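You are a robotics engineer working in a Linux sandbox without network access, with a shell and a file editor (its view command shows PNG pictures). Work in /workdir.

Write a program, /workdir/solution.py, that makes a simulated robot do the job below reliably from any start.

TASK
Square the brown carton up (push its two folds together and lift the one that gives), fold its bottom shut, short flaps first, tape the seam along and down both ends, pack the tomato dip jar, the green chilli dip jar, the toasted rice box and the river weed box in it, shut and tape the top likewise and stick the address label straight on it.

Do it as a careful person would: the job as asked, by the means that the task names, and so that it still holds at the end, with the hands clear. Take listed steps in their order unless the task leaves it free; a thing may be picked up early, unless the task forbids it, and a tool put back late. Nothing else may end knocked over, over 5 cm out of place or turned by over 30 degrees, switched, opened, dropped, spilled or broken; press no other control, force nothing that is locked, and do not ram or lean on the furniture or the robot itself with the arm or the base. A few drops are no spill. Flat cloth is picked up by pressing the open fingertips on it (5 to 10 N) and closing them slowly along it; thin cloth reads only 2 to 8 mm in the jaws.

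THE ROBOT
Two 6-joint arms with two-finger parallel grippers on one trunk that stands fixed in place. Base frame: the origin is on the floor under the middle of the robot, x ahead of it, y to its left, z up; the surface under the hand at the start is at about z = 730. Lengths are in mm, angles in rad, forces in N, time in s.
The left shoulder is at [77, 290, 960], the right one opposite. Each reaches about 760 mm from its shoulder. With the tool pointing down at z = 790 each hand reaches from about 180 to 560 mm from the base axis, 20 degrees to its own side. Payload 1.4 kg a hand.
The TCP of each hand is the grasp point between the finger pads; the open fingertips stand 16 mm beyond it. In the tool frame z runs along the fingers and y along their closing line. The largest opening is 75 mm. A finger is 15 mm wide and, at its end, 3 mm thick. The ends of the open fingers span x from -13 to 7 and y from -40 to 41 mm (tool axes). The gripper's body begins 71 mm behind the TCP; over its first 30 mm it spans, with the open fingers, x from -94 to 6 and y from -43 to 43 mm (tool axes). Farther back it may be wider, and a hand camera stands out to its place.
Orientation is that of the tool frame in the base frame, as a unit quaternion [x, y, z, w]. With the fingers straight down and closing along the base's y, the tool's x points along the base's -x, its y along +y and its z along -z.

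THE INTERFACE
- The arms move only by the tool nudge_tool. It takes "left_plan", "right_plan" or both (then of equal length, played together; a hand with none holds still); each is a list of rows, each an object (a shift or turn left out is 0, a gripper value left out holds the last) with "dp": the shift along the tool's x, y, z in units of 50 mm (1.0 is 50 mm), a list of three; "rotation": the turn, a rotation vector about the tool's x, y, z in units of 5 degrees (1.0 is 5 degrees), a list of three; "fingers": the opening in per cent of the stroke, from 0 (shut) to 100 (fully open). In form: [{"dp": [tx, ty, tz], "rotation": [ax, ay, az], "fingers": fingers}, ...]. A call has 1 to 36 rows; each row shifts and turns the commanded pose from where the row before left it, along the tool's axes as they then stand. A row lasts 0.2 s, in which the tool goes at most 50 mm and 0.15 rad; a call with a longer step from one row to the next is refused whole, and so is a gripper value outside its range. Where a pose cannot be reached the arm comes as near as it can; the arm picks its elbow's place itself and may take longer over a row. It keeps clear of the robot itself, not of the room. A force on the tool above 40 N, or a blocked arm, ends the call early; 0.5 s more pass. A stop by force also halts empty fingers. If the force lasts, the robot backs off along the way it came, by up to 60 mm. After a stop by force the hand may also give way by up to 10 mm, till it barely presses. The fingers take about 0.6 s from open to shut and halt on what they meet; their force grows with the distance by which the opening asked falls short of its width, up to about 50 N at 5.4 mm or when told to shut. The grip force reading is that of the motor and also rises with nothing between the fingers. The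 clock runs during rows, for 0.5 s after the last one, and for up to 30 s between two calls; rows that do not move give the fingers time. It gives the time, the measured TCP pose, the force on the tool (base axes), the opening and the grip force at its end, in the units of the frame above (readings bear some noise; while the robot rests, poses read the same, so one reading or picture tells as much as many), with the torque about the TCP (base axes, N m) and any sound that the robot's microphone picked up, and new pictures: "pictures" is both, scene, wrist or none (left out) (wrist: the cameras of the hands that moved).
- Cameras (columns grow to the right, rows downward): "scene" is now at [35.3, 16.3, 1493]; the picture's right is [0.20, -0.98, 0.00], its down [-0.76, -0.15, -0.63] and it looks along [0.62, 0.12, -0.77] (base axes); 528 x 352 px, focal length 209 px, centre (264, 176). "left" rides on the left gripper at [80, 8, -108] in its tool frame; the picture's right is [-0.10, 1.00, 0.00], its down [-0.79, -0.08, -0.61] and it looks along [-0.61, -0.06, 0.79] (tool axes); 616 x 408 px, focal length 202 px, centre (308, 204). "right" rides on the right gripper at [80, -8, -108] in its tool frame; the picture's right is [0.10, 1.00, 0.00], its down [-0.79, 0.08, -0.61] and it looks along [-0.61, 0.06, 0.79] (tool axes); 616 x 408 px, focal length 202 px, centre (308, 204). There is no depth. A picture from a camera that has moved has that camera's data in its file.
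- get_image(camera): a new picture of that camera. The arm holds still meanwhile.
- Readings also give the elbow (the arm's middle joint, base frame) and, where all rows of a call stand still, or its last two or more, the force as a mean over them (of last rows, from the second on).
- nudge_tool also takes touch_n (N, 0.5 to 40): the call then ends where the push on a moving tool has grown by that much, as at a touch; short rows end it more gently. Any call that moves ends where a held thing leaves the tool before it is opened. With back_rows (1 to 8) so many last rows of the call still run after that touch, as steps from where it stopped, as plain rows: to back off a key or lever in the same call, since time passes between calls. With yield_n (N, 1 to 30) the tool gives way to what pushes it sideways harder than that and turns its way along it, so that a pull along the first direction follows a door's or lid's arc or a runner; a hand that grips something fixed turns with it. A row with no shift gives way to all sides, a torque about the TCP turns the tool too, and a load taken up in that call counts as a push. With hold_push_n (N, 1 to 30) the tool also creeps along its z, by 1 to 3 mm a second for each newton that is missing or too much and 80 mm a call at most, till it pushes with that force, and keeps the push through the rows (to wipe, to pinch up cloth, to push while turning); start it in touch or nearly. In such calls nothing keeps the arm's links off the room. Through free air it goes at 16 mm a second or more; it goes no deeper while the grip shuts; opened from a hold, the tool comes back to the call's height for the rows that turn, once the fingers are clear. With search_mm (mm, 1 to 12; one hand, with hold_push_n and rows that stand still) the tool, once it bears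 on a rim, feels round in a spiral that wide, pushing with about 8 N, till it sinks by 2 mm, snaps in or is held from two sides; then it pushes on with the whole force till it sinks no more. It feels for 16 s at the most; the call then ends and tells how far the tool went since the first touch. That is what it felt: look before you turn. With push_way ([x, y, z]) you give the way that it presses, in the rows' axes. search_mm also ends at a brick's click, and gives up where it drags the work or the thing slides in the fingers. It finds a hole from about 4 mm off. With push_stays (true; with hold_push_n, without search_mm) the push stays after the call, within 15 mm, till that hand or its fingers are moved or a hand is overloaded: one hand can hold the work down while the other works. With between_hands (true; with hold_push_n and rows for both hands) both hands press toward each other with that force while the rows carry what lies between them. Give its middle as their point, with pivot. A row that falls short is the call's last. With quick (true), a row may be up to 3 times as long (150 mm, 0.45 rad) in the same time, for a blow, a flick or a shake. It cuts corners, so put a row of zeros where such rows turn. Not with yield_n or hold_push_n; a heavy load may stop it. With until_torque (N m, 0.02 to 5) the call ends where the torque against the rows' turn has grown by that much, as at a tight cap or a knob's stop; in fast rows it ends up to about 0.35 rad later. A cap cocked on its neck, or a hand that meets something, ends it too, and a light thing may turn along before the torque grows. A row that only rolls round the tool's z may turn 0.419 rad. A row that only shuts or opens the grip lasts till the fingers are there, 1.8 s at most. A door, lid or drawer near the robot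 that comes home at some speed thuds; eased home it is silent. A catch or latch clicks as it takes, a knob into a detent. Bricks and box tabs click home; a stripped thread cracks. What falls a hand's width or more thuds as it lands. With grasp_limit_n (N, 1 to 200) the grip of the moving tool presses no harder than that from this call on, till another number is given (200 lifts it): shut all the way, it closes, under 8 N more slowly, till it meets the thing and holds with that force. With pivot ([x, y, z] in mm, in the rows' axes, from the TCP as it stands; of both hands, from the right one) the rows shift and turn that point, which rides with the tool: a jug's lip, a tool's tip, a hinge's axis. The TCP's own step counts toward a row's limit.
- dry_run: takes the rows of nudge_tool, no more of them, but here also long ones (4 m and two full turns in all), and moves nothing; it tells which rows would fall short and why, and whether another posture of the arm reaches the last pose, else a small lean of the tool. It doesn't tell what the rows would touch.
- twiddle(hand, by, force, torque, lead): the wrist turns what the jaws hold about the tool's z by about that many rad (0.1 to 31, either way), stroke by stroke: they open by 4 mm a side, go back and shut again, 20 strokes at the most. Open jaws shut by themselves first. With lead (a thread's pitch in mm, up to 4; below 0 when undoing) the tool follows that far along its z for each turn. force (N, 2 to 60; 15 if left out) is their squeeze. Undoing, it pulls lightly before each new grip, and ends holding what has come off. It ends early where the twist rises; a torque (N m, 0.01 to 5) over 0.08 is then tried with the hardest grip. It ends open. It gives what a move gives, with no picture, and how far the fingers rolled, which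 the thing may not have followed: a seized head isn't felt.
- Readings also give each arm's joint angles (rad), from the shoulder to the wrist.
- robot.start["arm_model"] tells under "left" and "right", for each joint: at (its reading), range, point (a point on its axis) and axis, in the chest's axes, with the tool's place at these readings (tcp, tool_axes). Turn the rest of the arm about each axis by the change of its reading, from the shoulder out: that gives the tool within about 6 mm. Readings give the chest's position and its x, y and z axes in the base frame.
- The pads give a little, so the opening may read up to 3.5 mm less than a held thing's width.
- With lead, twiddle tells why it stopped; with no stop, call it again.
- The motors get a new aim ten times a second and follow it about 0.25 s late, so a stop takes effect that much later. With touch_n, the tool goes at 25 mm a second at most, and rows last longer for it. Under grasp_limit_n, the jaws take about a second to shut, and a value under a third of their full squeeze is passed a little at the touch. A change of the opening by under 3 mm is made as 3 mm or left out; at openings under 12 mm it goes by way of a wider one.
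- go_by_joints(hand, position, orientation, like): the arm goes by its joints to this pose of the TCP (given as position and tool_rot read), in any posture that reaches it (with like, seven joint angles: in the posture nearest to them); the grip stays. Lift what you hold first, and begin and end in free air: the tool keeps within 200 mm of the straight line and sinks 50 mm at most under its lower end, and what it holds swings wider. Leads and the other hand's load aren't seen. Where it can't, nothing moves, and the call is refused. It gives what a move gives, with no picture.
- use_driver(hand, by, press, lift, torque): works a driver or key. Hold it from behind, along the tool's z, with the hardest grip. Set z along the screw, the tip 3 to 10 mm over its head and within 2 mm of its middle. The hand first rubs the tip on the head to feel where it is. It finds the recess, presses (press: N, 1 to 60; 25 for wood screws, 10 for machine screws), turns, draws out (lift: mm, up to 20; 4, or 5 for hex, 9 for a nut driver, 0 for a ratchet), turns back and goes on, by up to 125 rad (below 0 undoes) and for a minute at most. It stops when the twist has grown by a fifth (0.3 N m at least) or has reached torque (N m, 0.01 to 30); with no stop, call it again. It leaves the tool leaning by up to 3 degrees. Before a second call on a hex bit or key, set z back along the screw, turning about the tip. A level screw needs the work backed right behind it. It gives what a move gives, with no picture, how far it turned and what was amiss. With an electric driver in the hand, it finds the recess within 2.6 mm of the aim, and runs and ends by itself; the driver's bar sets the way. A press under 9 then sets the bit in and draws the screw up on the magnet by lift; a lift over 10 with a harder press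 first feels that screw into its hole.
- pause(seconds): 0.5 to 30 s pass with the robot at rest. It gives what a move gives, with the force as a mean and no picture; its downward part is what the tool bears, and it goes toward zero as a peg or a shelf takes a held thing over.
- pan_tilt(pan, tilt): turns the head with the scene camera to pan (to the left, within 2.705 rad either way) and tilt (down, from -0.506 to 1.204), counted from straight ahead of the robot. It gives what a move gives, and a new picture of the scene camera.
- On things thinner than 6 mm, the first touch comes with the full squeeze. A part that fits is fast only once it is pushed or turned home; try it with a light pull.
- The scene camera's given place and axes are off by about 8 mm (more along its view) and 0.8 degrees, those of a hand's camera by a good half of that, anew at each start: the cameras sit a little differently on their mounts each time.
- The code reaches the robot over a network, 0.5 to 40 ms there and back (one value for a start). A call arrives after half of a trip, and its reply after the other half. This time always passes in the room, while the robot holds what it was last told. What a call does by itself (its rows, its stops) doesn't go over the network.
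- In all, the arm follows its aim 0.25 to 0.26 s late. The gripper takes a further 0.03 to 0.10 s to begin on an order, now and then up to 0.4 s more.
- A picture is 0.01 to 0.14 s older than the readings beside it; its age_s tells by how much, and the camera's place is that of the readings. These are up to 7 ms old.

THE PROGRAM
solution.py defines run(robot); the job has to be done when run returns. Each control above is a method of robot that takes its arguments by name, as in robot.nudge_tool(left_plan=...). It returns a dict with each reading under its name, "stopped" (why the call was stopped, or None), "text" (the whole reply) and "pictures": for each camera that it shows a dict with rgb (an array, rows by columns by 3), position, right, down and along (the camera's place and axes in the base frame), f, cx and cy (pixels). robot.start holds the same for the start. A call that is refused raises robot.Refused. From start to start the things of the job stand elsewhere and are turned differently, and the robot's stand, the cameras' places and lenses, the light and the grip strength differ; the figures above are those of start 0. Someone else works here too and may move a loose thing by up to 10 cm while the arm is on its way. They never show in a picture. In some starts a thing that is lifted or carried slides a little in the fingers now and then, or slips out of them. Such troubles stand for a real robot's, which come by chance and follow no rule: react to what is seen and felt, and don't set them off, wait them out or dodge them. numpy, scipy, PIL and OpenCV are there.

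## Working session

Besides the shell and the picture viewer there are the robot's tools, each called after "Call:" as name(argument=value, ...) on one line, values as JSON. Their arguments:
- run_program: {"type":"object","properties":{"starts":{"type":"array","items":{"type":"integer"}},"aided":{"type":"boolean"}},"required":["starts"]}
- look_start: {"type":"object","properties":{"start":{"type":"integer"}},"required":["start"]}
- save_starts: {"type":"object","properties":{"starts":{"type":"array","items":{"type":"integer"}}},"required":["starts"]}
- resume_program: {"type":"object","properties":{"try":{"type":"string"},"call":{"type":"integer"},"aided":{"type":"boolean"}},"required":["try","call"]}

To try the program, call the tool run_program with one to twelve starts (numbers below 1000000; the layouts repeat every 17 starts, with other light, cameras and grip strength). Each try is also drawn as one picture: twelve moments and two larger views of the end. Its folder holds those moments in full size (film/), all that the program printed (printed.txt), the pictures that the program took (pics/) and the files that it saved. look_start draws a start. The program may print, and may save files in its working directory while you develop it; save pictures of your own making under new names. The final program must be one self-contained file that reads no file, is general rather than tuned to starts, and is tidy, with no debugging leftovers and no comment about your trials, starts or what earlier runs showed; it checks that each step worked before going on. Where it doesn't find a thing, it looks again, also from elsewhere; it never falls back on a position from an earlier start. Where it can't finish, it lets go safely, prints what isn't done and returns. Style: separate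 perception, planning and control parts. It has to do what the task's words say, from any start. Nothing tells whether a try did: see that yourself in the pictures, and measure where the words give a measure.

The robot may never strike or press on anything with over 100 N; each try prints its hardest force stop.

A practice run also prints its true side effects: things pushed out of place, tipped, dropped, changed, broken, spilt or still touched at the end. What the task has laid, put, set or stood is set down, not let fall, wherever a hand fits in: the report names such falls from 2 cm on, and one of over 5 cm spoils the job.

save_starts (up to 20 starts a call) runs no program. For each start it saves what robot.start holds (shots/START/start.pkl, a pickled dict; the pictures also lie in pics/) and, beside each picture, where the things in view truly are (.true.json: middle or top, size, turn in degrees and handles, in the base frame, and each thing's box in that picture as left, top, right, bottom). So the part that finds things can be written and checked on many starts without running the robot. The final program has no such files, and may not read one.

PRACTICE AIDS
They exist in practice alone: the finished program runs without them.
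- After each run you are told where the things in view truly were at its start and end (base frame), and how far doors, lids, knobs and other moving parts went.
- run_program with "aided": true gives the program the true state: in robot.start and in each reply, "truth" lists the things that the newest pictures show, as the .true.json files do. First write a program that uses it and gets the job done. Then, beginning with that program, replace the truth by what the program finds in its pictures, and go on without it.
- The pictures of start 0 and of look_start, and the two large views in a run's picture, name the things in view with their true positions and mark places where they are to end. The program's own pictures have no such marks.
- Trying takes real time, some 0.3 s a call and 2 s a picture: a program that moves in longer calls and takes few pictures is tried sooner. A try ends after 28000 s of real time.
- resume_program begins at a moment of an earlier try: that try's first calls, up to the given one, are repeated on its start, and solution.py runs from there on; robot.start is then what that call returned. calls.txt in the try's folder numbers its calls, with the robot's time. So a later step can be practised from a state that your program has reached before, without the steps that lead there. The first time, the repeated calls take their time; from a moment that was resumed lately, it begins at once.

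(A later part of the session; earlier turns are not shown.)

```bash
cd /workdir && cat src/36_closing.py src/62_closing.py src/60_job.py
```

```text
class Fold:
    """Shut fingertips on the face of a short flap, at some place along its hinge."""
    TIP = FINGER[:4].mean(0)

    def __init__(self, wall, end, along, R):
        self.wall, self.end, self.along, self.R = wall, end, along, R

    def pose(self, carton, angle, gap=0):
        """The tool's pose with the flap at an angle."""
        flap = carton.flap(self.wall, self.end, angle)
        depth = (apply(np.swapaxes(self.R, -1, -2), flap.R[:, 2]) @ (FINGER[:4] - self.TIP).T).max(-1)
        place = np.broadcast_arrays(self.along, np.interp(angle, (90, 135), (55, 64)), -Carton.CARD / 2 - depth - gap)
        return tip_pose(flap(np.stack(place, -1)), self.R, self.TIP)


class ClosingPlanner(Planner):
    """Plans the folding and the taping of the carton's upper end."""
    CREASED, HELD_DOWN, OVERBENT, TUCKED, TURNED = 92.0, 97.0, 150.0, 48.0, 76.0

    def leftward(self, wall, end):
        """The sign of the way to the left along a long flap."""
        carton = self.world["carton"]
        return -np.sign(carton.flap(wall, end).R[:, 0] @ carton.pose.R[:, 0])

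    def flap_aims(self, wall, end, alongs):
        """Places along a flap, which count away from the robot or to the right, with tool turns and their costs."""
        carton = self.world["carton"]
        along, pitch, swing, roll = grid(alongs, range(-6, 43, 6), range(-36, 37, 6), range(-120, 121, 15))
        flap, away = carton.flap(wall, end, 0), carton.flap(Carton.long_walls(end)[0], end, 0).R[:, 2]
        R = down(heading(flap.p - self.right.model.chain.base), pitch) @ rx(swing) @ rz(roll)
        cost = 0.5 * (1 + R[:, 2, 2]) + np.abs(roll) / 900 + np.abs(along - alongs[0]) / 100
        return np.sign(flap.R[:, 0] @ (away + carton.pose.R[:, 0])) * along, R, cost

    def bent_demand(self, wall, end, angle, poses):
        """The right hand's fingers may touch a flap at an angle, and nothing else. Short flaps give way under a long one."""
        covered = {(short, end): 135 for short in ("left", "right") if wall in Carton.long_walls(end)}
        carton = self.world["carton"].folded({(wall, end): angle, **covered})
        panels = {key: panel.placed(carton.pose) for key, panel in carton.panels().items()}
        space = self.space(self.right, 0, skip=[carton.name])
        space.near = [panels.pop((wall, end))]
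        space.solids += panels.values()
        return Demand(space, [poses], 10, 0.2)

    def crease(self, wall, end):
        """The flat end of the right fingertips across the edge of a flap, which they take down by weight alone."""
        carton = self.world["carton"]
        along, R, cost = self.flap_aims(wall, end, (30, 50, 70, 85) if wall in Carton.long_walls(end) else (0,))
        inward = carton.flap(wall, end, 0).R[:, 2]
        cost += 2 * (R[:, :, 1] @ inward) ** 2 + 6 * R[:, 2, 0] ** 2
        touch = Touch(np.column_stack([along, 0 * along + Carton.FLAP, 0 * along - Carton.CARD / 2]), R, Fold.TIP)
        demands = [self.bent_demand(wall, end, angle, touch.pose(carton.flap(wall, end, angle)))
                   for angle in np.linspace(carton.flaps[wall, end], self.CREASED, 4)]
        row = choose(f"crease the {wall} flap", demands, cost)
        return Touch(touch.point[row], R[row], touch.tip)

    def fold(self, wall, end, target, alongs):
        """How the right hand pushes a creased flap further. If it is to hold it, it leaves room for turning the far flap."""
        carton, far = self.world["carton"], Carton.long_walls(end)[1]
        along, R, cost = self.flap_aims(wall, end, alongs)
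        folds = Fold(wall, end, along, R)
        demands = [self.bent_demand(wall, end, angle, folds.pose(carton, angle))
                   for angle in np.linspace(carton.flaps[wall, end], target, 5)]
        for angle in (20, self.TUCKED) * (target == self.HELD_DOWN):
            turned = carton.folded({(far, end): angle})
            space = Space(self.right.model, 0, [turned.panels()[far, end].placed(carton.pose)],
                          other=self.left.balls([turned.flap(far, end) * self.left.holds[1].pose]))
            demands.append(Demand(space, [folds.pose(carton, target)], 10, 0.2))
        row = choose(f"fold the {wall} flap", demands, cost)
        return Fold(wall, end, along[row], R[row])

    def flap_turn(self, wall, end):
        """The left hand's hold on the left end of a long flap, by which it turns the flap down."""
        carton = self.world["carton"].folded({("left", end): 60})
        slant, flip = grid(range(60, 91, 5), (0, 180))
        grips = self.flap_grips(self.leftward(wall, end) * 85, -self.leftward(wall, end) * slant, flip, 60)
        way = [carton.flap(wall, end, angle) * grips for angle in (None, 42, self.TURNED)]
        demands = [Demand(self.space(self.left, 30, put=[carton], other=None), [way[0].backed(55), way[0]], 6, 0.15),
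                   Demand(self.space(self.left, 20, skip=[carton.name], other=None), way + [way[1].backed(55)], 10, 0.15)]
        return Hold(self.left, grips[choose("turn a long flap down", demands, np.abs(slant - 85) / 60)], 30, 55)

    def shutting(self, end):
        """The left hand's fingertips astride the seam, where they hold both long flaps down."""
        seam = self.world["carton"].seam(end)
        along, lean = grid((55, 70), range(30, 61, 5))
        R = seam.R @ axes(np.column_stack([-sin(lean), 0 * lean, -cos(lean)]), X)
        touch = Touch(np.column_stack([along, 0 * along, 0 * along]), R, vec(6.5, 0, 16))
        shut = self.world["carton"].folded({(wall, end): 90 for wall in Carton.HINGE})
        demand = Demand(self.space(self.left, 60, touch=[shut], other=None), [touch.pose(seam, h * Z) for h in (75, 0)])
        row = choose("hold the flaps shut", [demand], np.abs(lean - 45) / 100 + along / 500)
        return Touch(touch.point[row], R[row], touch.tip)

    # ---------------------------------------------------------------- folding an end shut

    def fold_flaps(self, end):
        """Fold the short flaps in, then crease the long ones over them.

        The right flap is bent so far that it stays down. The left one is held down till a long flap covers it."""
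        (near, far), plan = Carton.long_walls(end), self.plan
        self.crease_flap("left", end)
        self.crease_flap("right", end)
        hold = self.take_flap(far, end)
        self.leave_flap(self.push_flap("right", end, plan.OVERBENT, (52, 44)))
        fold = self.push_flap("left", end, plan.HELD_DOWN, (-30, -38))
        self.turn_flap(hold, far, end, plan.TUCKED)
        self.leave_flap(fold, 85)
        self.park(self.right)
        self.turn_flap(hold, far, end, plan.TURNED)
        self.let_flap_go(hold, far, end)
        self.crease_flap(far, end)
        self.crease_flap(near, end)

    def crease_flap(self, wall, end):
        """Take a flap down by its edge. A push from straight above neither slides the carton nor shears it."""
        key, arm = (wall, end), self.right

        def plan(carton):
            touch = self.plan.crease(*key)
            return touch, lambda carton: {arm: Go(touch.pose(carton.flap(*key), 15 * Z), 0)}

        def along_arc(angles, weight):
            return [Go(touch.pose(carton.flap(*key, angle)), push=-weight(angle) * Z, at=touch.tip) for angle in angles]

        for least in (44, 34, 34, 34):
            if self.carton.flaps[key] > least:
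                return
            carton, touch = self.approach("carton", plan, spread=Carton.LOOSE)
            start, rest = carton.flaps[key], Carton.rest_after(self.plan.CREASED)
            weight = lambda angle: np.interp(angle - start, (0, 30), (1 if start < 10 else 0.35, 1)) * carton.wall(wall)[1] / 26
            self.move(arm, [touch.pose(carton.flap(*key)), *along_arc([start], weight)], speed=50)
            self.move(arm, along_arc(np.linspace(start, self.plan.CREASED, 10)[1:], weight), speed=14)
            back = along_arc(np.linspace(self.plan.CREASED, rest, 5)[1:], lambda angle: (angle - rest) / 14)
            self.move(arm, [*back, touch.pose(carton.flap(*key, rest), 30 * Z)], speed=70)
            self.locate(self.world.put(carton.folded({key: rest})), arm, spread=Carton.LOOSE)
        raise Trouble(f"the {wall} flap could not be creased")

    def push_flap(self, wall, end, target, alongs):
        """Push a creased flap further with the right hand, while the left one holds the carton and bears that push."""
        key, arm, holder = (wall, end), self.right, self.left

        def plan(carton):
            fold = self.plan.fold(*key, target, alongs)
            return fold, lambda carton: {arm: Go(fold.pose(carton, carton.flaps[key], 15), 0)}

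        start, fold = self.approach("carton", plan, spread=Carton.LOOSE)
        angle, held, extra = start.flaps[key], holder.pose.p, 0.0
        self.move(arm, fold.pose(start, angle), speed=60)
        for _ in range(20):
            goal = min(angle + 13, target + 5)
            pose, way = fold.pose(self.carton, goal), start.flap(*key, (angle + 2 * goal) / 3).R[:, 2]
            push = way * np.clip(Carton.bending_force(goal, start.flaps[key]) + extra, 0, 12)
            self.bear({arm: Go(pose, push=push),
                       holder: Go(push=-push * (1, 1, 0) - 3.5 * Z, at=holder.goal.local(pose.p) / 2)}, speed=25)
            carton = start.at(start.pose.moved((holder.pose.p - held) * (1, 1, 0)))
            angle = carton.pushed_to(*key, arm.pose)
            self.world.put(carton.folded({key: angle}))
            extra += 0.3 * np.radians(goal - angle) * 60 / arm.lead_of(way, FINGERTIP)
            if angle > target - 1.5:
                return fold
        raise Trouble(f"the {wall} flap did not go down")

    def leave_flap(self, fold, rest=None):
        """Let a pushed flap come back to where it rests, and lift the fingers off it."""
        key, carton = (fold.wall, fold.end), self.carton
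        rest = rest or Carton.rest_after(carton.flaps[key])
        way = [Go(fold.pose(carton, angle), push=0 * Z) for angle in np.linspace(carton.flaps[key], rest, 4)]
        self.move_all({self.right: way + [fold.pose(carton, rest, 40)], self.left: Go(push=-3.5 * Z, at=0 * Z)}, speed=80)
        self.world.put(carton.folded({key: rest}))

    def take_flap(self, wall, end):
        def plan(carton):
            hold = self.plan.flap_turn(wall, end)
            return hold, lambda carton: {self.left: Go(hold.hover(carton.flap(wall, end)), hold.opening)}

        carton, hold = self.approach("carton", plan, spread=Carton.LOOSE)
        self.move(self.left, carton.flap(wall, end) * hold.pose, speed=80)
        self.grip_card(hold)
        return hold

    def turn_flap(self, hold, wall, end, angle, weight=4.5):
        """Turn a gripped flap about its hinge, with some weight on it to keep the carton in place."""
        carton, now = self.carton, self.carton.gripped_at(wall, end, hold.arm.goal)
        grip = carton.flap(wall, end, now).inverse() * hold.arm.goal
        self.move(hold.arm, [Go(carton.flap(wall, end, step) * grip, push=-weight * Z, at=0 * Z)
                             for step in np.linspace(now, angle, 5)[1:]], speed=40, spin=0.22)
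        self.world.put(carton.folded({(wall, end): angle}))

    def let_flap_go(self, hold, wall, end):
        self.turn_flap(hold, wall, end, Carton.rest_after(self.carton.flaps[wall, end]), 0.0)
        self.release(Hold(hold.arm, hold.pose, 24, hold.way_in))

    def shut_flaps(self, end):
        """Press both long flaps down with the left hand's open fingers, and keep them down."""
        def plan(carton):
            touch = self.plan.shutting(end)
            return touch, lambda carton: {self.left: Go(touch.pose(carton.seam(end), 75 * Z), 75)}

        carton, touch = self.approach("carton", plan, spread=Carton.LOOSE)
        arm, seam, opening = self.left, carton.seam(end), 75
        for _ in range(16):
            height = seam.local(arm.pose(touch.tip))[2]
            if height < 9:
                self.bear({arm: Go(touch.pose(seam), 24, self.plan.holding(0 * Z), touch.tip)}, speed=70)
                self.world.put(carton.folded({(wall, end): 90 for wall in Carton.HINGE}))
                return touch
            opening = min(opening, np.interp(height, (4, 14, 24, 32, 38), (24, 32, 46, 60, 75)))
            push = arm.push + 0.9 * arm.error(touch.tip)
            self.move(arm, Go(touch.pose(seam, (height - 14) * Z), opening, push * min(1, 10.5 / norm(push)), touch.tip), speed=70)
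        raise Trouble("the long flaps did not go down")


# ======================================================================
# The job
# ======================================================================

class Job(Hands):
    """The steps of the job. Each can be begun anew after trouble."""

    def __init__(self, rig):
        super().__init__(rig)
        self.place = self.gun_home = None

    @property
    def carton(self):
        return self.world["carton"]

    def survey(self):
        """Find everything, and calibrate the arms and the cameras on it."""
        self.world.put(Thing("surroundings", [block((100, 900), (-900, 900), (0, 90)),
                                              block((690, 900), (-900, 900), (0, 400))]))
        self.park(self.left, self.right)
        first, views = self.eyes.find_table(), []
        if "carton" not in self.world.things:
            self.seek(Carton())
        for arm in (self.right, self.left):
            postures = self.plan.lookouts(arm, Planner.flat_frame(self.carton.pose).p, 11, (250, 400), 50)
            while postures:
                q = postures.pop(int(np.argmin([np.abs(q - arm.q_goal).max() for q in postures])))
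                try:
                    self.go(arm, q, 0)
                except Trouble:
                    continue
                views.append(self.rig.look(arm.name))
            self.park(arm)
        if not self.eyes.calibrate(first, views):
            raise Trouble("the cameras could not be calibrated")
        view = self.rig.look("scene")
        for kind in (Gun(), Label(), *GOODS):
            if kind.name not in self.world.things:
                self.seek(kind)
            elif not self.eyes.fit([view], self.world[kind.name], leeway(2, 2), 8):
                self.locate(self.world[kind.name])
        self.place = self.plan.work_place()

    def seek(self, kind):
        """Look all over the table, with both hands' cameras, for a thing that has not been seen yet."""
        for arm, side in ((self.left, 1), (self.right, -1)):
            for q in self.plan.lookouts(arm, self.world.table.pose((-100, 200 * side, 0)), 3, (280, 420), 50):
                self.go(arm, q)
                if self.eyes.discover(self.rig.look(arm.name), kind):
                    return self.park(arm)
            self.park(arm)
        raise Trouble(f"the {kind.name} was not found")

    # ---------------------------------------------------------------- making room

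    def clear(self, rooms, better_not=()):
        """Take the goods out of some rooms, if possible to places that are outside further ones too."""
        for _ in range(10):
            inside = [good for good in self.world.goods() if good.gap(rooms) < 0]
            if not inside:
                return
            movable = next((good for good in inside if self.plan.move_away(good, rooms, better_not)), None)
            if movable:
                self.move_away(movable.name, rooms, better_not)
            else:
                self.get_at(inside[0], rooms)
        raise Trouble("the table could not be cleared")

    def get_at(self, good, rooms):
        """Make it easier to take a good: take away a neighbour that is in the way, or pull it nearer."""
        around = [*rooms, Solid(good.pose, (190, 190, 400), True)]
        for other in sorted(self.world.goods(), key=lambda other: norm(other.pose.p - good.pose.p))[1:]:
            if other.gap(around[-1:]) < 0 and self.plan.move_away(other, around):
                return self.move_away(other.name, around, ())
        if isinstance(good, Jar):
            raise Trouble(f"no way was found to move the {good.name}")

        def plan(packet):
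            arm, touch, _ = chosen = self.plan.pull(packet)
            return chosen, lambda packet: {arm: Go(touch.pose(packet.pose, 30 * Z), 0)}
        packet, (arm, touch, goal) = self.approach(good.name, plan)
        self.drag(packet.pose, goal, {arm: touch}, 3.5)
        self.locate(packet.at(goal), arm)

    def move_away(self, name, rooms, better_not):
        def plan(good):
            chosen = self.plan.move_away(good, rooms, better_not)
            if not chosen:
                raise Trouble(f"no way was found to move the {name}")
            hold = chosen[0]
            return chosen, lambda good: {hold.arm: Go(hold.hover(good.pose), hold.opening)}
        good, (hold, goal) = self.approach(name, plan)
        self.pick(good, hold)
        self.locate(self.set_down(hold.arm, goal), hold.arm)

    def make_room(self):
        """Drag the flat carton to where both hands can square it, with the goods out of their way."""
        def here():
            return Planner.flat_frame(self.carton.pose)

        def squaring_room(frame):
            return [solid.placed(frame) for solid in self.plan.squaring_room()]

        work_room = [*self.plan.work_room(self.place), Planner.FAR_ROOM]
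        self.locate(self.carton)
        for _ in range(3):
            if self.plan.fold_pitches(here()):
                far = any(good.gap([Planner.FAR_ROOM]) < 0 for good in self.world.goods())
                return far and self.clear([Planner.FAR_ROOM, *squaring_room(here())], work_room)
            goal, haste = self.plan.squaring_place()
            self.clear(Planner.swept_room(here(), goal, haste) + squaring_room(goal), work_room)
            for _ in range(6):
                if self.plan.fold_pitches(here()) or np.all(np.less(here().gap(goal), (4, 0.03))):
                    break
                self.drag_carton(goal, haste)
        raise Trouble("the flat carton could not be brought to a place where it can be squared")

    def drag_carton(self, goal, haste):
        def plan(carton):
            start = Planner.flat_frame(carton.pose)
            length, angle = start.gap(goal)
            end = slide(start, goal, np.minimum(1, min(0.65 / (angle + 1e-3), 1 / haste if length > 40 else 1)), haste)
            touches = self.plan.carton_drag(start, end)
            return (touches, end), lambda carton: {
                arm: Go(touch.pose(Planner.flat_frame(carton.pose), 30 * Z), 0) for arm, touch in touches.items()}
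        carton, (touches, end) = self.approach("carton", plan)
        self.drag(Planner.flat_frame(carton.pose), end, touches, 4.0)
        self.locate(carton.at(end * Planner.flat_frame(carton.pose).inverse() * carton.pose), self.left, self.right)

    # ---------------------------------------------------------------- squaring and standing

    def square(self, attempt=0):
        """Push the folds together, lift the right one, and overbend the walls so that they rest square."""
        arms, heights = (self.left, self.right), (None, (9.0, 7.0, 11.0)[attempt % 3])

        def legs(frame, pitches, places, pushes=(None, None)):
            ways = {}
            for arm, side, pitch, place, height, push in zip(arms, (-1, 1), pitches, places, heights, pushes):
                ways[arm] = Planner.fold_tool(frame, side, pitch, *place, height)
                ways[arm].push = None if push is None else frame.R @ push
            return ways

        def plan(carton):
            pitches = self.plan.fold_pitches(Planner.flat_frame(carton.pose))
            if not pitches:
                raise Trouble("the carton lies where it cannot be squared")
            return pitches, lambda carton: legs(Planner.flat_frame(carton.pose), pitches, ((-192, 18), (192, 24)))

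        def tips():
            return np.array([frame.local(arm.pose(leg.at))[::2] for arm, leg in legs(frame, pitches, ((0, 0), (0, 0))).items()])

        def push(rise, force):
            """Have the right fold where it is when its wall has risen by that angle."""
            place = fold + 150 * vec(cos(rise) - 1, sin(rise) - sin(Carton.FLAT))
            way = unit(vec(foot[0] - place[0], 0, (foot[1] - place[1]) * np.interp(rise, (50, 80), (1, 0))))
            self.bear(legs(frame, pitches, (foot, place), (-force * way[0] * X - Z, force * way)), speed=80)

        carton, pitches = self.approach("carton", plan)
        frame = Planner.flat_frame(carton.pose)
        self.move_all(legs(frame, pitches, ((-192, -1), (192, 5)), (-1.5 * Z, -1.5 * Z)), speed=30)
        self.move_all(legs(frame, pitches, zip((-179, 179), tips()[:, 1]), (1.5 * (X - Z), -1.5 * (X + Z))), speed=30)
        foot, fold = tips()
        for rise, force in ((2.1, 3.5), (8, 10), (9, 18 + 3 * min(attempt, 2)), (14, 13), (22, 9), (30, 7), (40, 6)):
            push(rise, force)
        if fold[0] - foot[0] - norm(np.subtract(*tips())) < 8:
            for rise, force in ((30, 4), (15, 3), (3, 1)):
                push(rise, force)
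            raise Trouble("the fold did not give")
        for rise, force in ((55, 5), (70, 4), (85, 3), (100, 2.5)):
            push(rise, force)
        for height in (135, 115):
            self.move_all(legs(frame, pitches, (foot, (fold[0] - 165, height)), (-0.5 * Z, -3 * Z)), speed=40)
        self.move(self.left, [legs(frame, pitches, [place], [0 * Z])[self.left] for place in Planner.FOLD_WAYS[-1][-2:]])
        for height in (80, 55, 40):
            self.move(self.right, Planner.fold_tool(frame, 1, pitches[1], fold[0] - 165, height).to, speed=60)
        self.world.put(carton.folded(shear=135))
        self.park(self.left)
        self.move(self.right, Go(Planner.fold_tool(frame, 1, pitches[1], fold[0] - 150, 195).to, push=0 * Z), speed=45)
        self.world.put(carton.folded(shear=87))
        self.park(self.right)
        if abs(self.locate(self.carton, self.left, spread=Carton.LOOSE).shear - 88) > 12:
            raise Trouble("the carton did not stay square")

    def upend(self, end):
        """Take the lying carton by its upper long flap and stand it with that end up."""
        def entry(carton, wall, hold, bend):
            return Pose((carton.flap(wall, end) * hold.pose).p, (carton.flap(wall, end, bend) * hold.pose).R)

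        def plan(carton):
            wall, hold, bend, _ = chosen = self.plan.upend(end, self.place)
            return chosen, lambda carton: {hold.arm: Go(entry(carton, wall, hold, bend).backed(hold.way_in), hold.opening)}

        carton, (wall, hold, bend, goal) = self.approach("carton", plan, spread=Carton.LOOSE)
        arm = hold.arm
        self.move(arm, entry(carton, wall, hold, bend), speed=80)
        self.move(arm, Go((carton.flap(wall, end, bend) * hold.pose).moved(8 * Z), 30), speed=60)
        self.grip_card(hold)
        self.move(arm, [carton.at(Planner.upending(carton, goal, part)).flap(wall, end, bend * max(0, 1 - 3 * part))
                        * hold.pose for part in np.linspace(0, 1, 7)[1:]])
        self.stand(carton.at(goal).folded({(wall, end): 0}), wall, end, hold)

    def stand(self, carton, wall, end, hold):
        """Lower the carton, held by a flap, to where it is to stand, and let it go."""
        self.world.put(carton)
        self.move(hold.arm, carton.flap(wall, end) * hold.pose, speed=50)
        self.rig.settle(hold.arm, within=2.5, tries=2)
        self.release(Hold(hold.arm, hold.pose, 30, 60))
        self.locate(carton, hold.arm, spread=Carton.LOOSE)

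    def bring_to_place(self, end):
        """Carry the standing carton by a flap to the work place, unless it is there."""
        goal = self.carton.standing(self.place, end)

        def plan(carton):
            wall, hold = chosen = self.plan.shift(end, goal)
            return chosen, lambda carton: {hold.arm: Go(hold.hover(carton.flap(wall, end)), hold.opening)}

        self.clear([*self.plan.work_room(self.place), Planner.FAR_ROOM])
        for _ in range(3):
            length, angle = self.carton.pose.gap(goal)
            if length < 14 and angle < 0.1:
                return
            carton, (wall, hold) = self.approach("carton", plan, spread=Carton.LOOSE)
            self.move(hold.arm, carton.flap(wall, end) * hold.pose, speed=80)
            self.grip_card(hold)
            self.move(hold.arm, [(carton.at(carton.pose.towards(goal, part)).flap(wall, end) * hold.pose).moved(22 * Z)
                                 for part in np.linspace(0, 1, 4)], speed=100)
            self.stand(carton.at(goal), wall, end, hold)
        raise Trouble("the carton could not be brought to the work place")
```

```bash
cd /workdir && cat devh.py mk.sh lr.sh lp.sh; cat x.py | head -50; cat lib.py | head -70
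```

```text
# ---------------------------------------------------------------- dev only
import pickle, os, sys, time, traceback
np.set_printoptions(precision=1, suppress=True, linewidth=200)
KEEP = ("command", "q_command", "q_goal", "lead", "push", "trim", "fingers", "load", "held", "holds", "adrift", "told_fingers", "read_pose", "q_read", "force", "width")
LOG, ARMS = [], {}


def plain(o):
    if isinstance(o, Arm): return ("Arm", o.name)
    if isinstance(o, Pose): return ("Pose", o.p.copy(), o.R.copy())
    if isinstance(o, dict): return {k: plain(v) for k, v in o.items()}
    if isinstance(o, (list, tuple)): return type(o)(plain(v) for v in o)
    if hasattr(o, "__dict__") and type(o).__name__ in globals(): return ("Obj", type(o).__name__, plain(vars(o)))
    return copy.deepcopy(o)


def unplain(o):
    if isinstance(o, tuple) and o and isinstance(o[0], str):
        if o[0] == "Arm": return ARMS[o[1]]
        if o[0] == "Pose": return Pose(o[1], o[2])
        if o[0] == "Obj":
            x = object.__new__(globals()[o[1]]); vars(x).update(unplain(o[2])); return x
    if isinstance(o, dict): return {k: unplain(v) for k, v in o.items()}
    if isinstance(o, (list, tuple)): return type(o)(unplain(v) for v in o)
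    return o


def log(*a): LOG.append(f"[{DevRig.n}] " + " ".join(map(str, a)))
def say(*a): log(*a); print(LOG[-1])


def describe(t):
    if t is None: return "None"
    o = f"{t.name[:6]} {t.pose.p.round(0)} yaw {heading(t.pose.R[:, 0]):.0f}"
    if isinstance(t, Carton):
        o += f" Y{(100 * t.pose.R[:, 1]).round(0)} sh {t.shear:.0f} " + " ".join(f"{w[0].upper()}{e[0]}={a:.0f}" for (w, e), a in t.flaps.items() if abs(a) > 2.5)
    return o


def true_carton(seen):
    T = {tuple(k.split()[2:4]): t for k, t in seen.items() if k.startswith("brown carton") and "inside" not in k}
    if len(T) < 3: return None
    c = Carton(Pose(), 90)
    for k, t in T.items():
        if k in c.flaps: c.flaps[k] = t["now"]
        if k[1:] == ("wall",): c.shear = 180 - t["now"] if k[0] == "back" else t["now"]
    P = c.panels(); A = [P[k or ("front", "wall")].pose.p for k in T]; B = [t["centre"] for t in T.values()]
    for k, t in T.items():
        if k in c.flaps: A.append(c.flap(*k).p); B.append(t["pivot"])
    A, B = np.array(A), np.array(B, float)
    R = Rotation.align_vectors(B - B.mean(0), A - A.mean(0))[0].as_matrix()
    return c.at(Pose(B.mean(0) - R @ A.mean(0), R))


class DevRig(Rig):
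    n = 0

    def __init__(self, robot):
        super().__init__(robot); ARMS.update(self.arms); self.views, self.seen = [], {}

    def call(self, control, **k):
        r = super().call(control, **k); DevRig.n += 1; self.last = r
        if r.get("truth"): self.seen = {t["name"]: t for t in r["truth"]}
        for l in r["text"].split("\n"):
            if l and not l.startswith(("stopped", "taken", "time", "left_", "right_", "chest", "head", "pictures", "left joints", "right joints", "truth")) and "so far" not in l: log("   >>", l[:200])
        if r.get("stopped"): log("   STOP", r["stopped"][:200])
        return r

    def play(self, steps, options):
        try: super().play(steps, options)
        finally: log("    ", *[f"{a.name[0].upper()} {a.pose(FINGERTIP).round(0)} lag{(a.goal(FINGERTIP) - a.pose(FINGERTIP)).round(0)}" + f" p{a.push.round(0)} F{a.force.round(0)}" * bool(a.push.any()) + f" w{a.width:.1f}" for a in steps])

    def look(self, camera):
        v = super().look(camera)
        self.views.append(plain(dict({k: x for k, x in vars(v).items() if k != "cache"}, n=self.n, truth=self.last.get("truth"))))
        return v


class DevJob(Job):
    def __init__(self, robot):
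        real, self.snaps = robot.start, {}
        self.S = int(os.getcwd().split("start")[-1].split("/")[0]) if "start" in os.getcwd() else START
        if RESUME:
            self.snaps = pickle.load(open(f"/workdir/runs/{RESUME[0].replace('*', str(self.S))}/snaps.pkl", "rb"))
            robot.start = self.snaps["start"]
        self.snaps["start"] = robot.start
        super().__init__(DevRig(robot)); robot.start = real
        if RESUME:
            s = unplain(self.snaps[RESUME[1]]); DevRig.n = s["n"]
            self.snaps = {k: v for k, v in self.snaps.items() if k == "start" or v["n"] <= s["n"]}
            for h, a in self.rig.arms.items(): vars(a).update(s[h]); a.model.calibration = s["cal"][h]
            self.rig.calibration.scene = s["cal"]["scene"]; vars(self.world).update(s["world"]); vars(self).update(s["job"])
        find = self.eyes.find

        def logged(thing, *arms, **k):
            seen = find(thing, *arms, **k); t = ""
            if isinstance(thing, Carton): t = describe(true_carton(self.rig.seen))
            else: t = [(v["centre"], v["yaw"], v["tilt"]) for n, v in self.rig.seen.items() if n.endswith(thing.name)]
            log("find", [a.name for a in arms], describe(seen), "| moved", seen and (seen.pose.p - thing.pose.p).round(0), "| TRUE", t)
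            return seen
        self.eyes.find = logged

    def mark(self, name):
        s = {h: {k: getattr(a, k) for k in KEEP} for h, a in self.rig.arms.items()}
        s.update(n=DevRig.n, cal={"scene": self.rig.calibration.scene, **{h: a.model.calibration for h, a in self.rig.arms.items()}}, world=vars(self.world),
                 job={k: v for k, v in vars(self).items() if k not in ("rig", "left", "right", "world", "eyes", "plan", "snaps", "S") and not callable(v) or isinstance(v, Pose)})
        self.snaps[name] = plain(s); say("==", name)

    def peek(self, tag="", cam="scene"):
        self.rig.look(cam); log(tag, "TRUE", describe(true_carton(self.rig.seen)))

    def save(self):
        pickle.dump(self.snaps, open("snaps.pkl", "wb")); pickle.dump(self.rig.views, open("views.pkl", "wb"))
        open("log.txt", "w").write("\n".join(LOG) + "\n"); print("calls", DevRig.n)


def _trace(cls, *names):
    for name in names:
        def wrapped(self, *a, _f=getattr(cls, name), _n=name, **k):
            t = time.process_time(); r = _f(self, *a, **k)
            log("plan", _n, f"{time.process_time() - t:.1f}s", brief(r)); return r
        setattr(cls, name, wrapped)


def brief(r):
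    if isinstance(r, Pose): return f"<{r.p.round(0)} x{(100 * r.R[:, 0]).round(0)} z{(100 * r.R[:, 2]).round(0)}>"
    if isinstance(r, Hold): return f"Hold({r.arm.name} {brief(r.pose)} {r.opening})"
    if isinstance(r, Touch): return f"Touch({r.point} z{(100 * r.R[:, 2]).round(0)} x{(100 * r.R[:, 0]).round(0)})"
    if isinstance(r, Fold): return f"Fold({r.wall} {r.along} z{(100 * r.R[:, 2]).round(0)} x{(100 * r.R[:, 0]).round(0)})"
    if isinstance(r, Stroke): return f"Stroke({brief(r.hold)} {r.last[0][2]})"
    if isinstance(r, dict): return " ".join(brief(v) for v in r.values())
    if isinstance(r, (list, tuple)): return " ".join(brief(v) for v in r)
    return str(r)


_trace(ClosingPlanner, "crease", "fold", "flap_turn", "shutting")
_trace(TapingPlanner, "stroke", "gun_turn", "steadying")
_trace(Planner, *[n for n, f in vars(Planner).items() if callable(f) and not isinstance(f, staticmethod) and n not in
                  ("__init__", "other", "space", "lookouts", "press", "picks", "free_spots", "fold_demands", "squaring_room", "work_room")])


def run(robot):
    j = DevJob(robot)
    try: main(j)
    except Exception as e:
        log(traceback.format_exc()); say("!!", repr(e), *[f"{f.name}:{f.lineno}" for f in traceback.extract_tb(e.__traceback__)[2:]])
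        j.snaps["fail"] = dict(n=DevRig.n, world=plain(vars(j.world)))
    finally: j.save()


RESUME = None
START = 5
cat src/*.py devh.py x.py > solution.py && python fake.py "$@"
./lp.sh $1 $2 $3 | sed 's/ Y\[[^]]*\]//; s/ [RL]b=[0-9]*//g; s/ w2[0-9.]*//g' | awk '/roller/{sub(/^\[[0-9]*\] roller/," r"); printf "%s",$0; next}/>>/{sub(/^\[[0-9]*\] >> heard:/,""); printf "%s",$0; next}{printf "\n%s",$0}' | cut -c1-210
#!/bin/bash
# compact log: lp.sh RUN from to
W=230 ./lg.sh $1 $2 $3 | grep -v '^ \|Trace\|^$' | sed 's/TRUE carton/T/g; s/ w0.0//; s/Y\[-\?0 -\?0 -\?100\] //g; s/ F\[[^]]*\]//g' | awk '/^\[[0-9]*\] T /{sub(/^\[[0-9]*\]/,""); printf " |%s",$0; next}{printf "\n%s",$0}'; echo
RESUME=('093_start*','ready')
def main(j):
    L,R=j.left,j.right; P=j.plan; rnd=np.random.default_rng(0); out=[]
    def rows(a,qs):
        c=a.command; o=[]
        for q in qs:
            p=a.model.chain.forward(q); s=c.inverse()*p; c=p
            o.append({'dp':(s.p/50).tolist(),'rotation':(np.degrees(log_rot(s.R))/5).tolist()})
        return o
    c=j.carton; park=L.model.inverse(P.PARKS['left'])[0]
    while len(out)<50:
        end='bottom'; k=c.at(c.standing(on_table(rnd.uniform(460,530),rnd.uniform(-170,-110),rnd.uniform(-60,-48)),end).moved(-74*rnd.integers(2)*Z))
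        s=Stroke(end,R.holds[1],rnd.choice((58,66,74,82))); G=s.poses(k,s.last[:1])[0]
        qr,m=R.model.inverse(R.model.leading(G,-rnd.choice((0,5.5))*k.seam(end).R[:,0],R.holds[1].pose.local(Gun.ROLLER)))
        T=Touch(vec(50,-30,0),down(heading(k.pose.p-L.model.chain.base),rnd.uniform(30,70))@rx(rnd.uniform(-60,0))@rz(rnd.uniform(-60,60)),FINGERTIP)
        ql,m2=L.model.inverse(L.model.leading(T.pose(k.seam(end)),-rnd.uniform(2,9)*Z,FINGERTIP))
        if min(m,m2)<.1: continue
        qs=[ql-vec(d,0,0,0,0,0) for d in np.arange(.3,-.25,-.02)]
        r=j.rig.robot.dry_run(left_plan=rows(L,[park,park,park]+qs),right_plan=rows(R,[R.q_command,(qr+R.q_command)/2]+[qr]*(1+len(qs))))
        out.append((qr,qs,r.get('text','')))
    pickle.dump(out,open('probe.pkl','wb')); print(out[0][2][:600])
import glob,pickle,sys,time,json,warnings
warnings.filterwarnings('ignore')
exec(''.join(open(f).read() for f in sorted(glob.glob('/workdir/src/*.py')))+open('/workdir/devh.py').read())
def views(run):
    out=[]
    for d in pickle.load(open(glob.glob(f'/workdir/runs/{run}*/views.pkl')[0],'rb')):
        v=object.__new__(View); v.screens=[]; vars(v).update(unplain(d)); v.cache={}; out.append(v)
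    return out
def job(run,mark):
    """a Job in the state of a run's mark, without a robot"""
    global RESUME
    RESUME=(glob.glob(f'/workdir/runs/{run}*')[0].split('/')[-1],mark)
    class R: start=None
    return DevJob(R())
def rect(v,F,xr,yr,z=0,sc=3,g=20):
    """picture of view v on plane z of frame F; x right, y up"""
    xs=np.arange(xr[0],xr[1],1/sc); ys=np.arange(yr[1],yr[0],-1/sc)
    P=np.stack([*np.meshgrid(xs,ys),np.full((len(ys),len(xs)),z)],-1)
    uv=(v.project(F(P))[0]-.5).astype(np.float32)
    im=cv2.remap(np.ascontiguousarray(v.rgb[...,::-1]),uv[...,0],uv[...,1],cv2.INTER_CUBIC)
    if not g: return im
    ov=im.copy()
    for x in range(int(np.ceil(xr[0]/g))*g,int(xr[1]),g):
        u=int((x-xr[0])*sc); cv2.line(ov,(u,0),(u,im.shape[0]),(0,255,255),1); cv2.putText(im,str(x),(u+1,10),0,.35,(255,0,0))
    for y in range(int(np.ceil(yr[0]/g))*g,int(yr[1]),g):
        u=int((yr[1]-y)*sc); cv2.line(ov,(0,u),(im.shape[1],u),(0,255,255),1); cv2.putText(im,str(y),(0,u-1),0,.35,(255,0,0))
    return cv2.addWeighted(ov,.25,im,.75,0)
def draw(f,i=0,sc=2,pad=15):
    s=f.sightings[i]; im=cv2.resize(s.view.rgb[...,::-1],None,fx=sc,fy=sc,interpolation=cv2.INTER_CUBIC)
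    for p,g,fo,t in zip(s.pixels,s.good,s.found,s.pixels+s.shifts[:,None]*s.normals):
        cv2.circle(im,tuple(((p*sc-.5)*4).astype(int).tolist()),4,(0,255,255) if g else (0,0,255) if fo else (255,0,0),-1,cv2.LINE_AA,2)
    if not len(s.pixels): return im
    lo=np.maximum(s.pixels.min(0)-pad,0)*sc; hi=(s.pixels.max(0)+pad)*sc
    return im[int(lo[1]):int(hi[1]),int(lo[0]):int(hi[0])]
def sheet(ims,cols,w,h,out='/workdir/pics/a.png'):
    o=[]
    for im in ims:
        k=min(w/im.shape[1],h/im.shape[0]); im=cv2.resize(np.ascontiguousarray(im),None,fx=k,fy=k,interpolation=cv2.INTER_AREA if k<1 else cv2.INTER_CUBIC)[:h,:w]; c=np.zeros((h,w,3),np.uint8); c[:im.shape[0],:im.shape[1]]=im; o.append(c)
    o+=[o[0]*0]*(-len(o)%cols); cv2.imwrite(out,np.vstack([np.hstack(o[i:i+cols]) for i in range(0,len(o),cols)]))
def world(s):
    w=World(); vars(w).update(unplain(pickle.load(open('/workdir/worlds.pkl','rb'))[s])); return w
def planner(s):
    st=pickle.load(open(f'/workdir/shots/{s}/start.pkl','rb')); L,R=Arm('left',st),Arm('right',st); ARMS.update(left=L,right=R)
    for a in (L,R): a.q_goal=a.model.inverse(Planner.PARKS[a.name])[0]
    return TapingPlanner(world(s),L,R)
def topmap(w,extra=(),title='',k=.3,pts=()):
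    def px(p): return np.stack([(380-p[...,1])*k,(860-p[...,0])*k],-1).astype(np.int32)
    im=np.full((int(760*k),int(1060*k),3),255,np.uint8)
    def poly(P,col,t=1): cv2.polylines(im,[cv2.convexHull(px(P))],True,col,t,cv2.LINE_AA)
    cv2.fillConvexPoly(im,cv2.convexHull(px(w.table.pose(np.c_[Solid.CORNERS[:,:2]*w.table.half,np.zeros(8)]))),(215,240,215))
    f,sp=w.table.leaflet; cv2.line(im,*[tuple(px(f((0,y,0))).tolist()) for y in(-sp/2,sp/2)],(0,0,0),2)
    for so in extra: poly(so.vertices(),(230,170,170))
    for n,t in w.things.items():
        if n in('table','surroundings'): continue
        col=(0,0,255) if 'tomato' in n else (0,160,0) if 'chilli' in n else (0,190,220) if 'rice' in n else (160,160,0) if 'weed' in n else (30,90,160) if n=='carton' else (100,100,100)
        for so in t.solids(): poly(so.vertices(),col,2 if t.name in [g.name for g in GOODS] else 1)
    for p in pts: cv2.circle(im,tuple(px(p).tolist()),1,(255,0,255),-1)
    for y in(300,-300): cv2.circle(im,tuple(px(vec(110,y)).tolist()),4,(0,0,0),-1)
    cv2.putText(im,str(title),(5,18),0,.6,(0,0,0),2); cv2.rectangle(im,(0,0),(im.shape[1]-1,im.shape[0]-1),(0,0,0)); return im
def fk(s,mark='fail'):
    """planner in the state of a fake run's mark"""
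    P=planner(s); vars(P.world).update(unplain(pickle.load(open(f'/tmp/fk/snaps{s}.pkl','rb'))[mark]['world'])); return P
```

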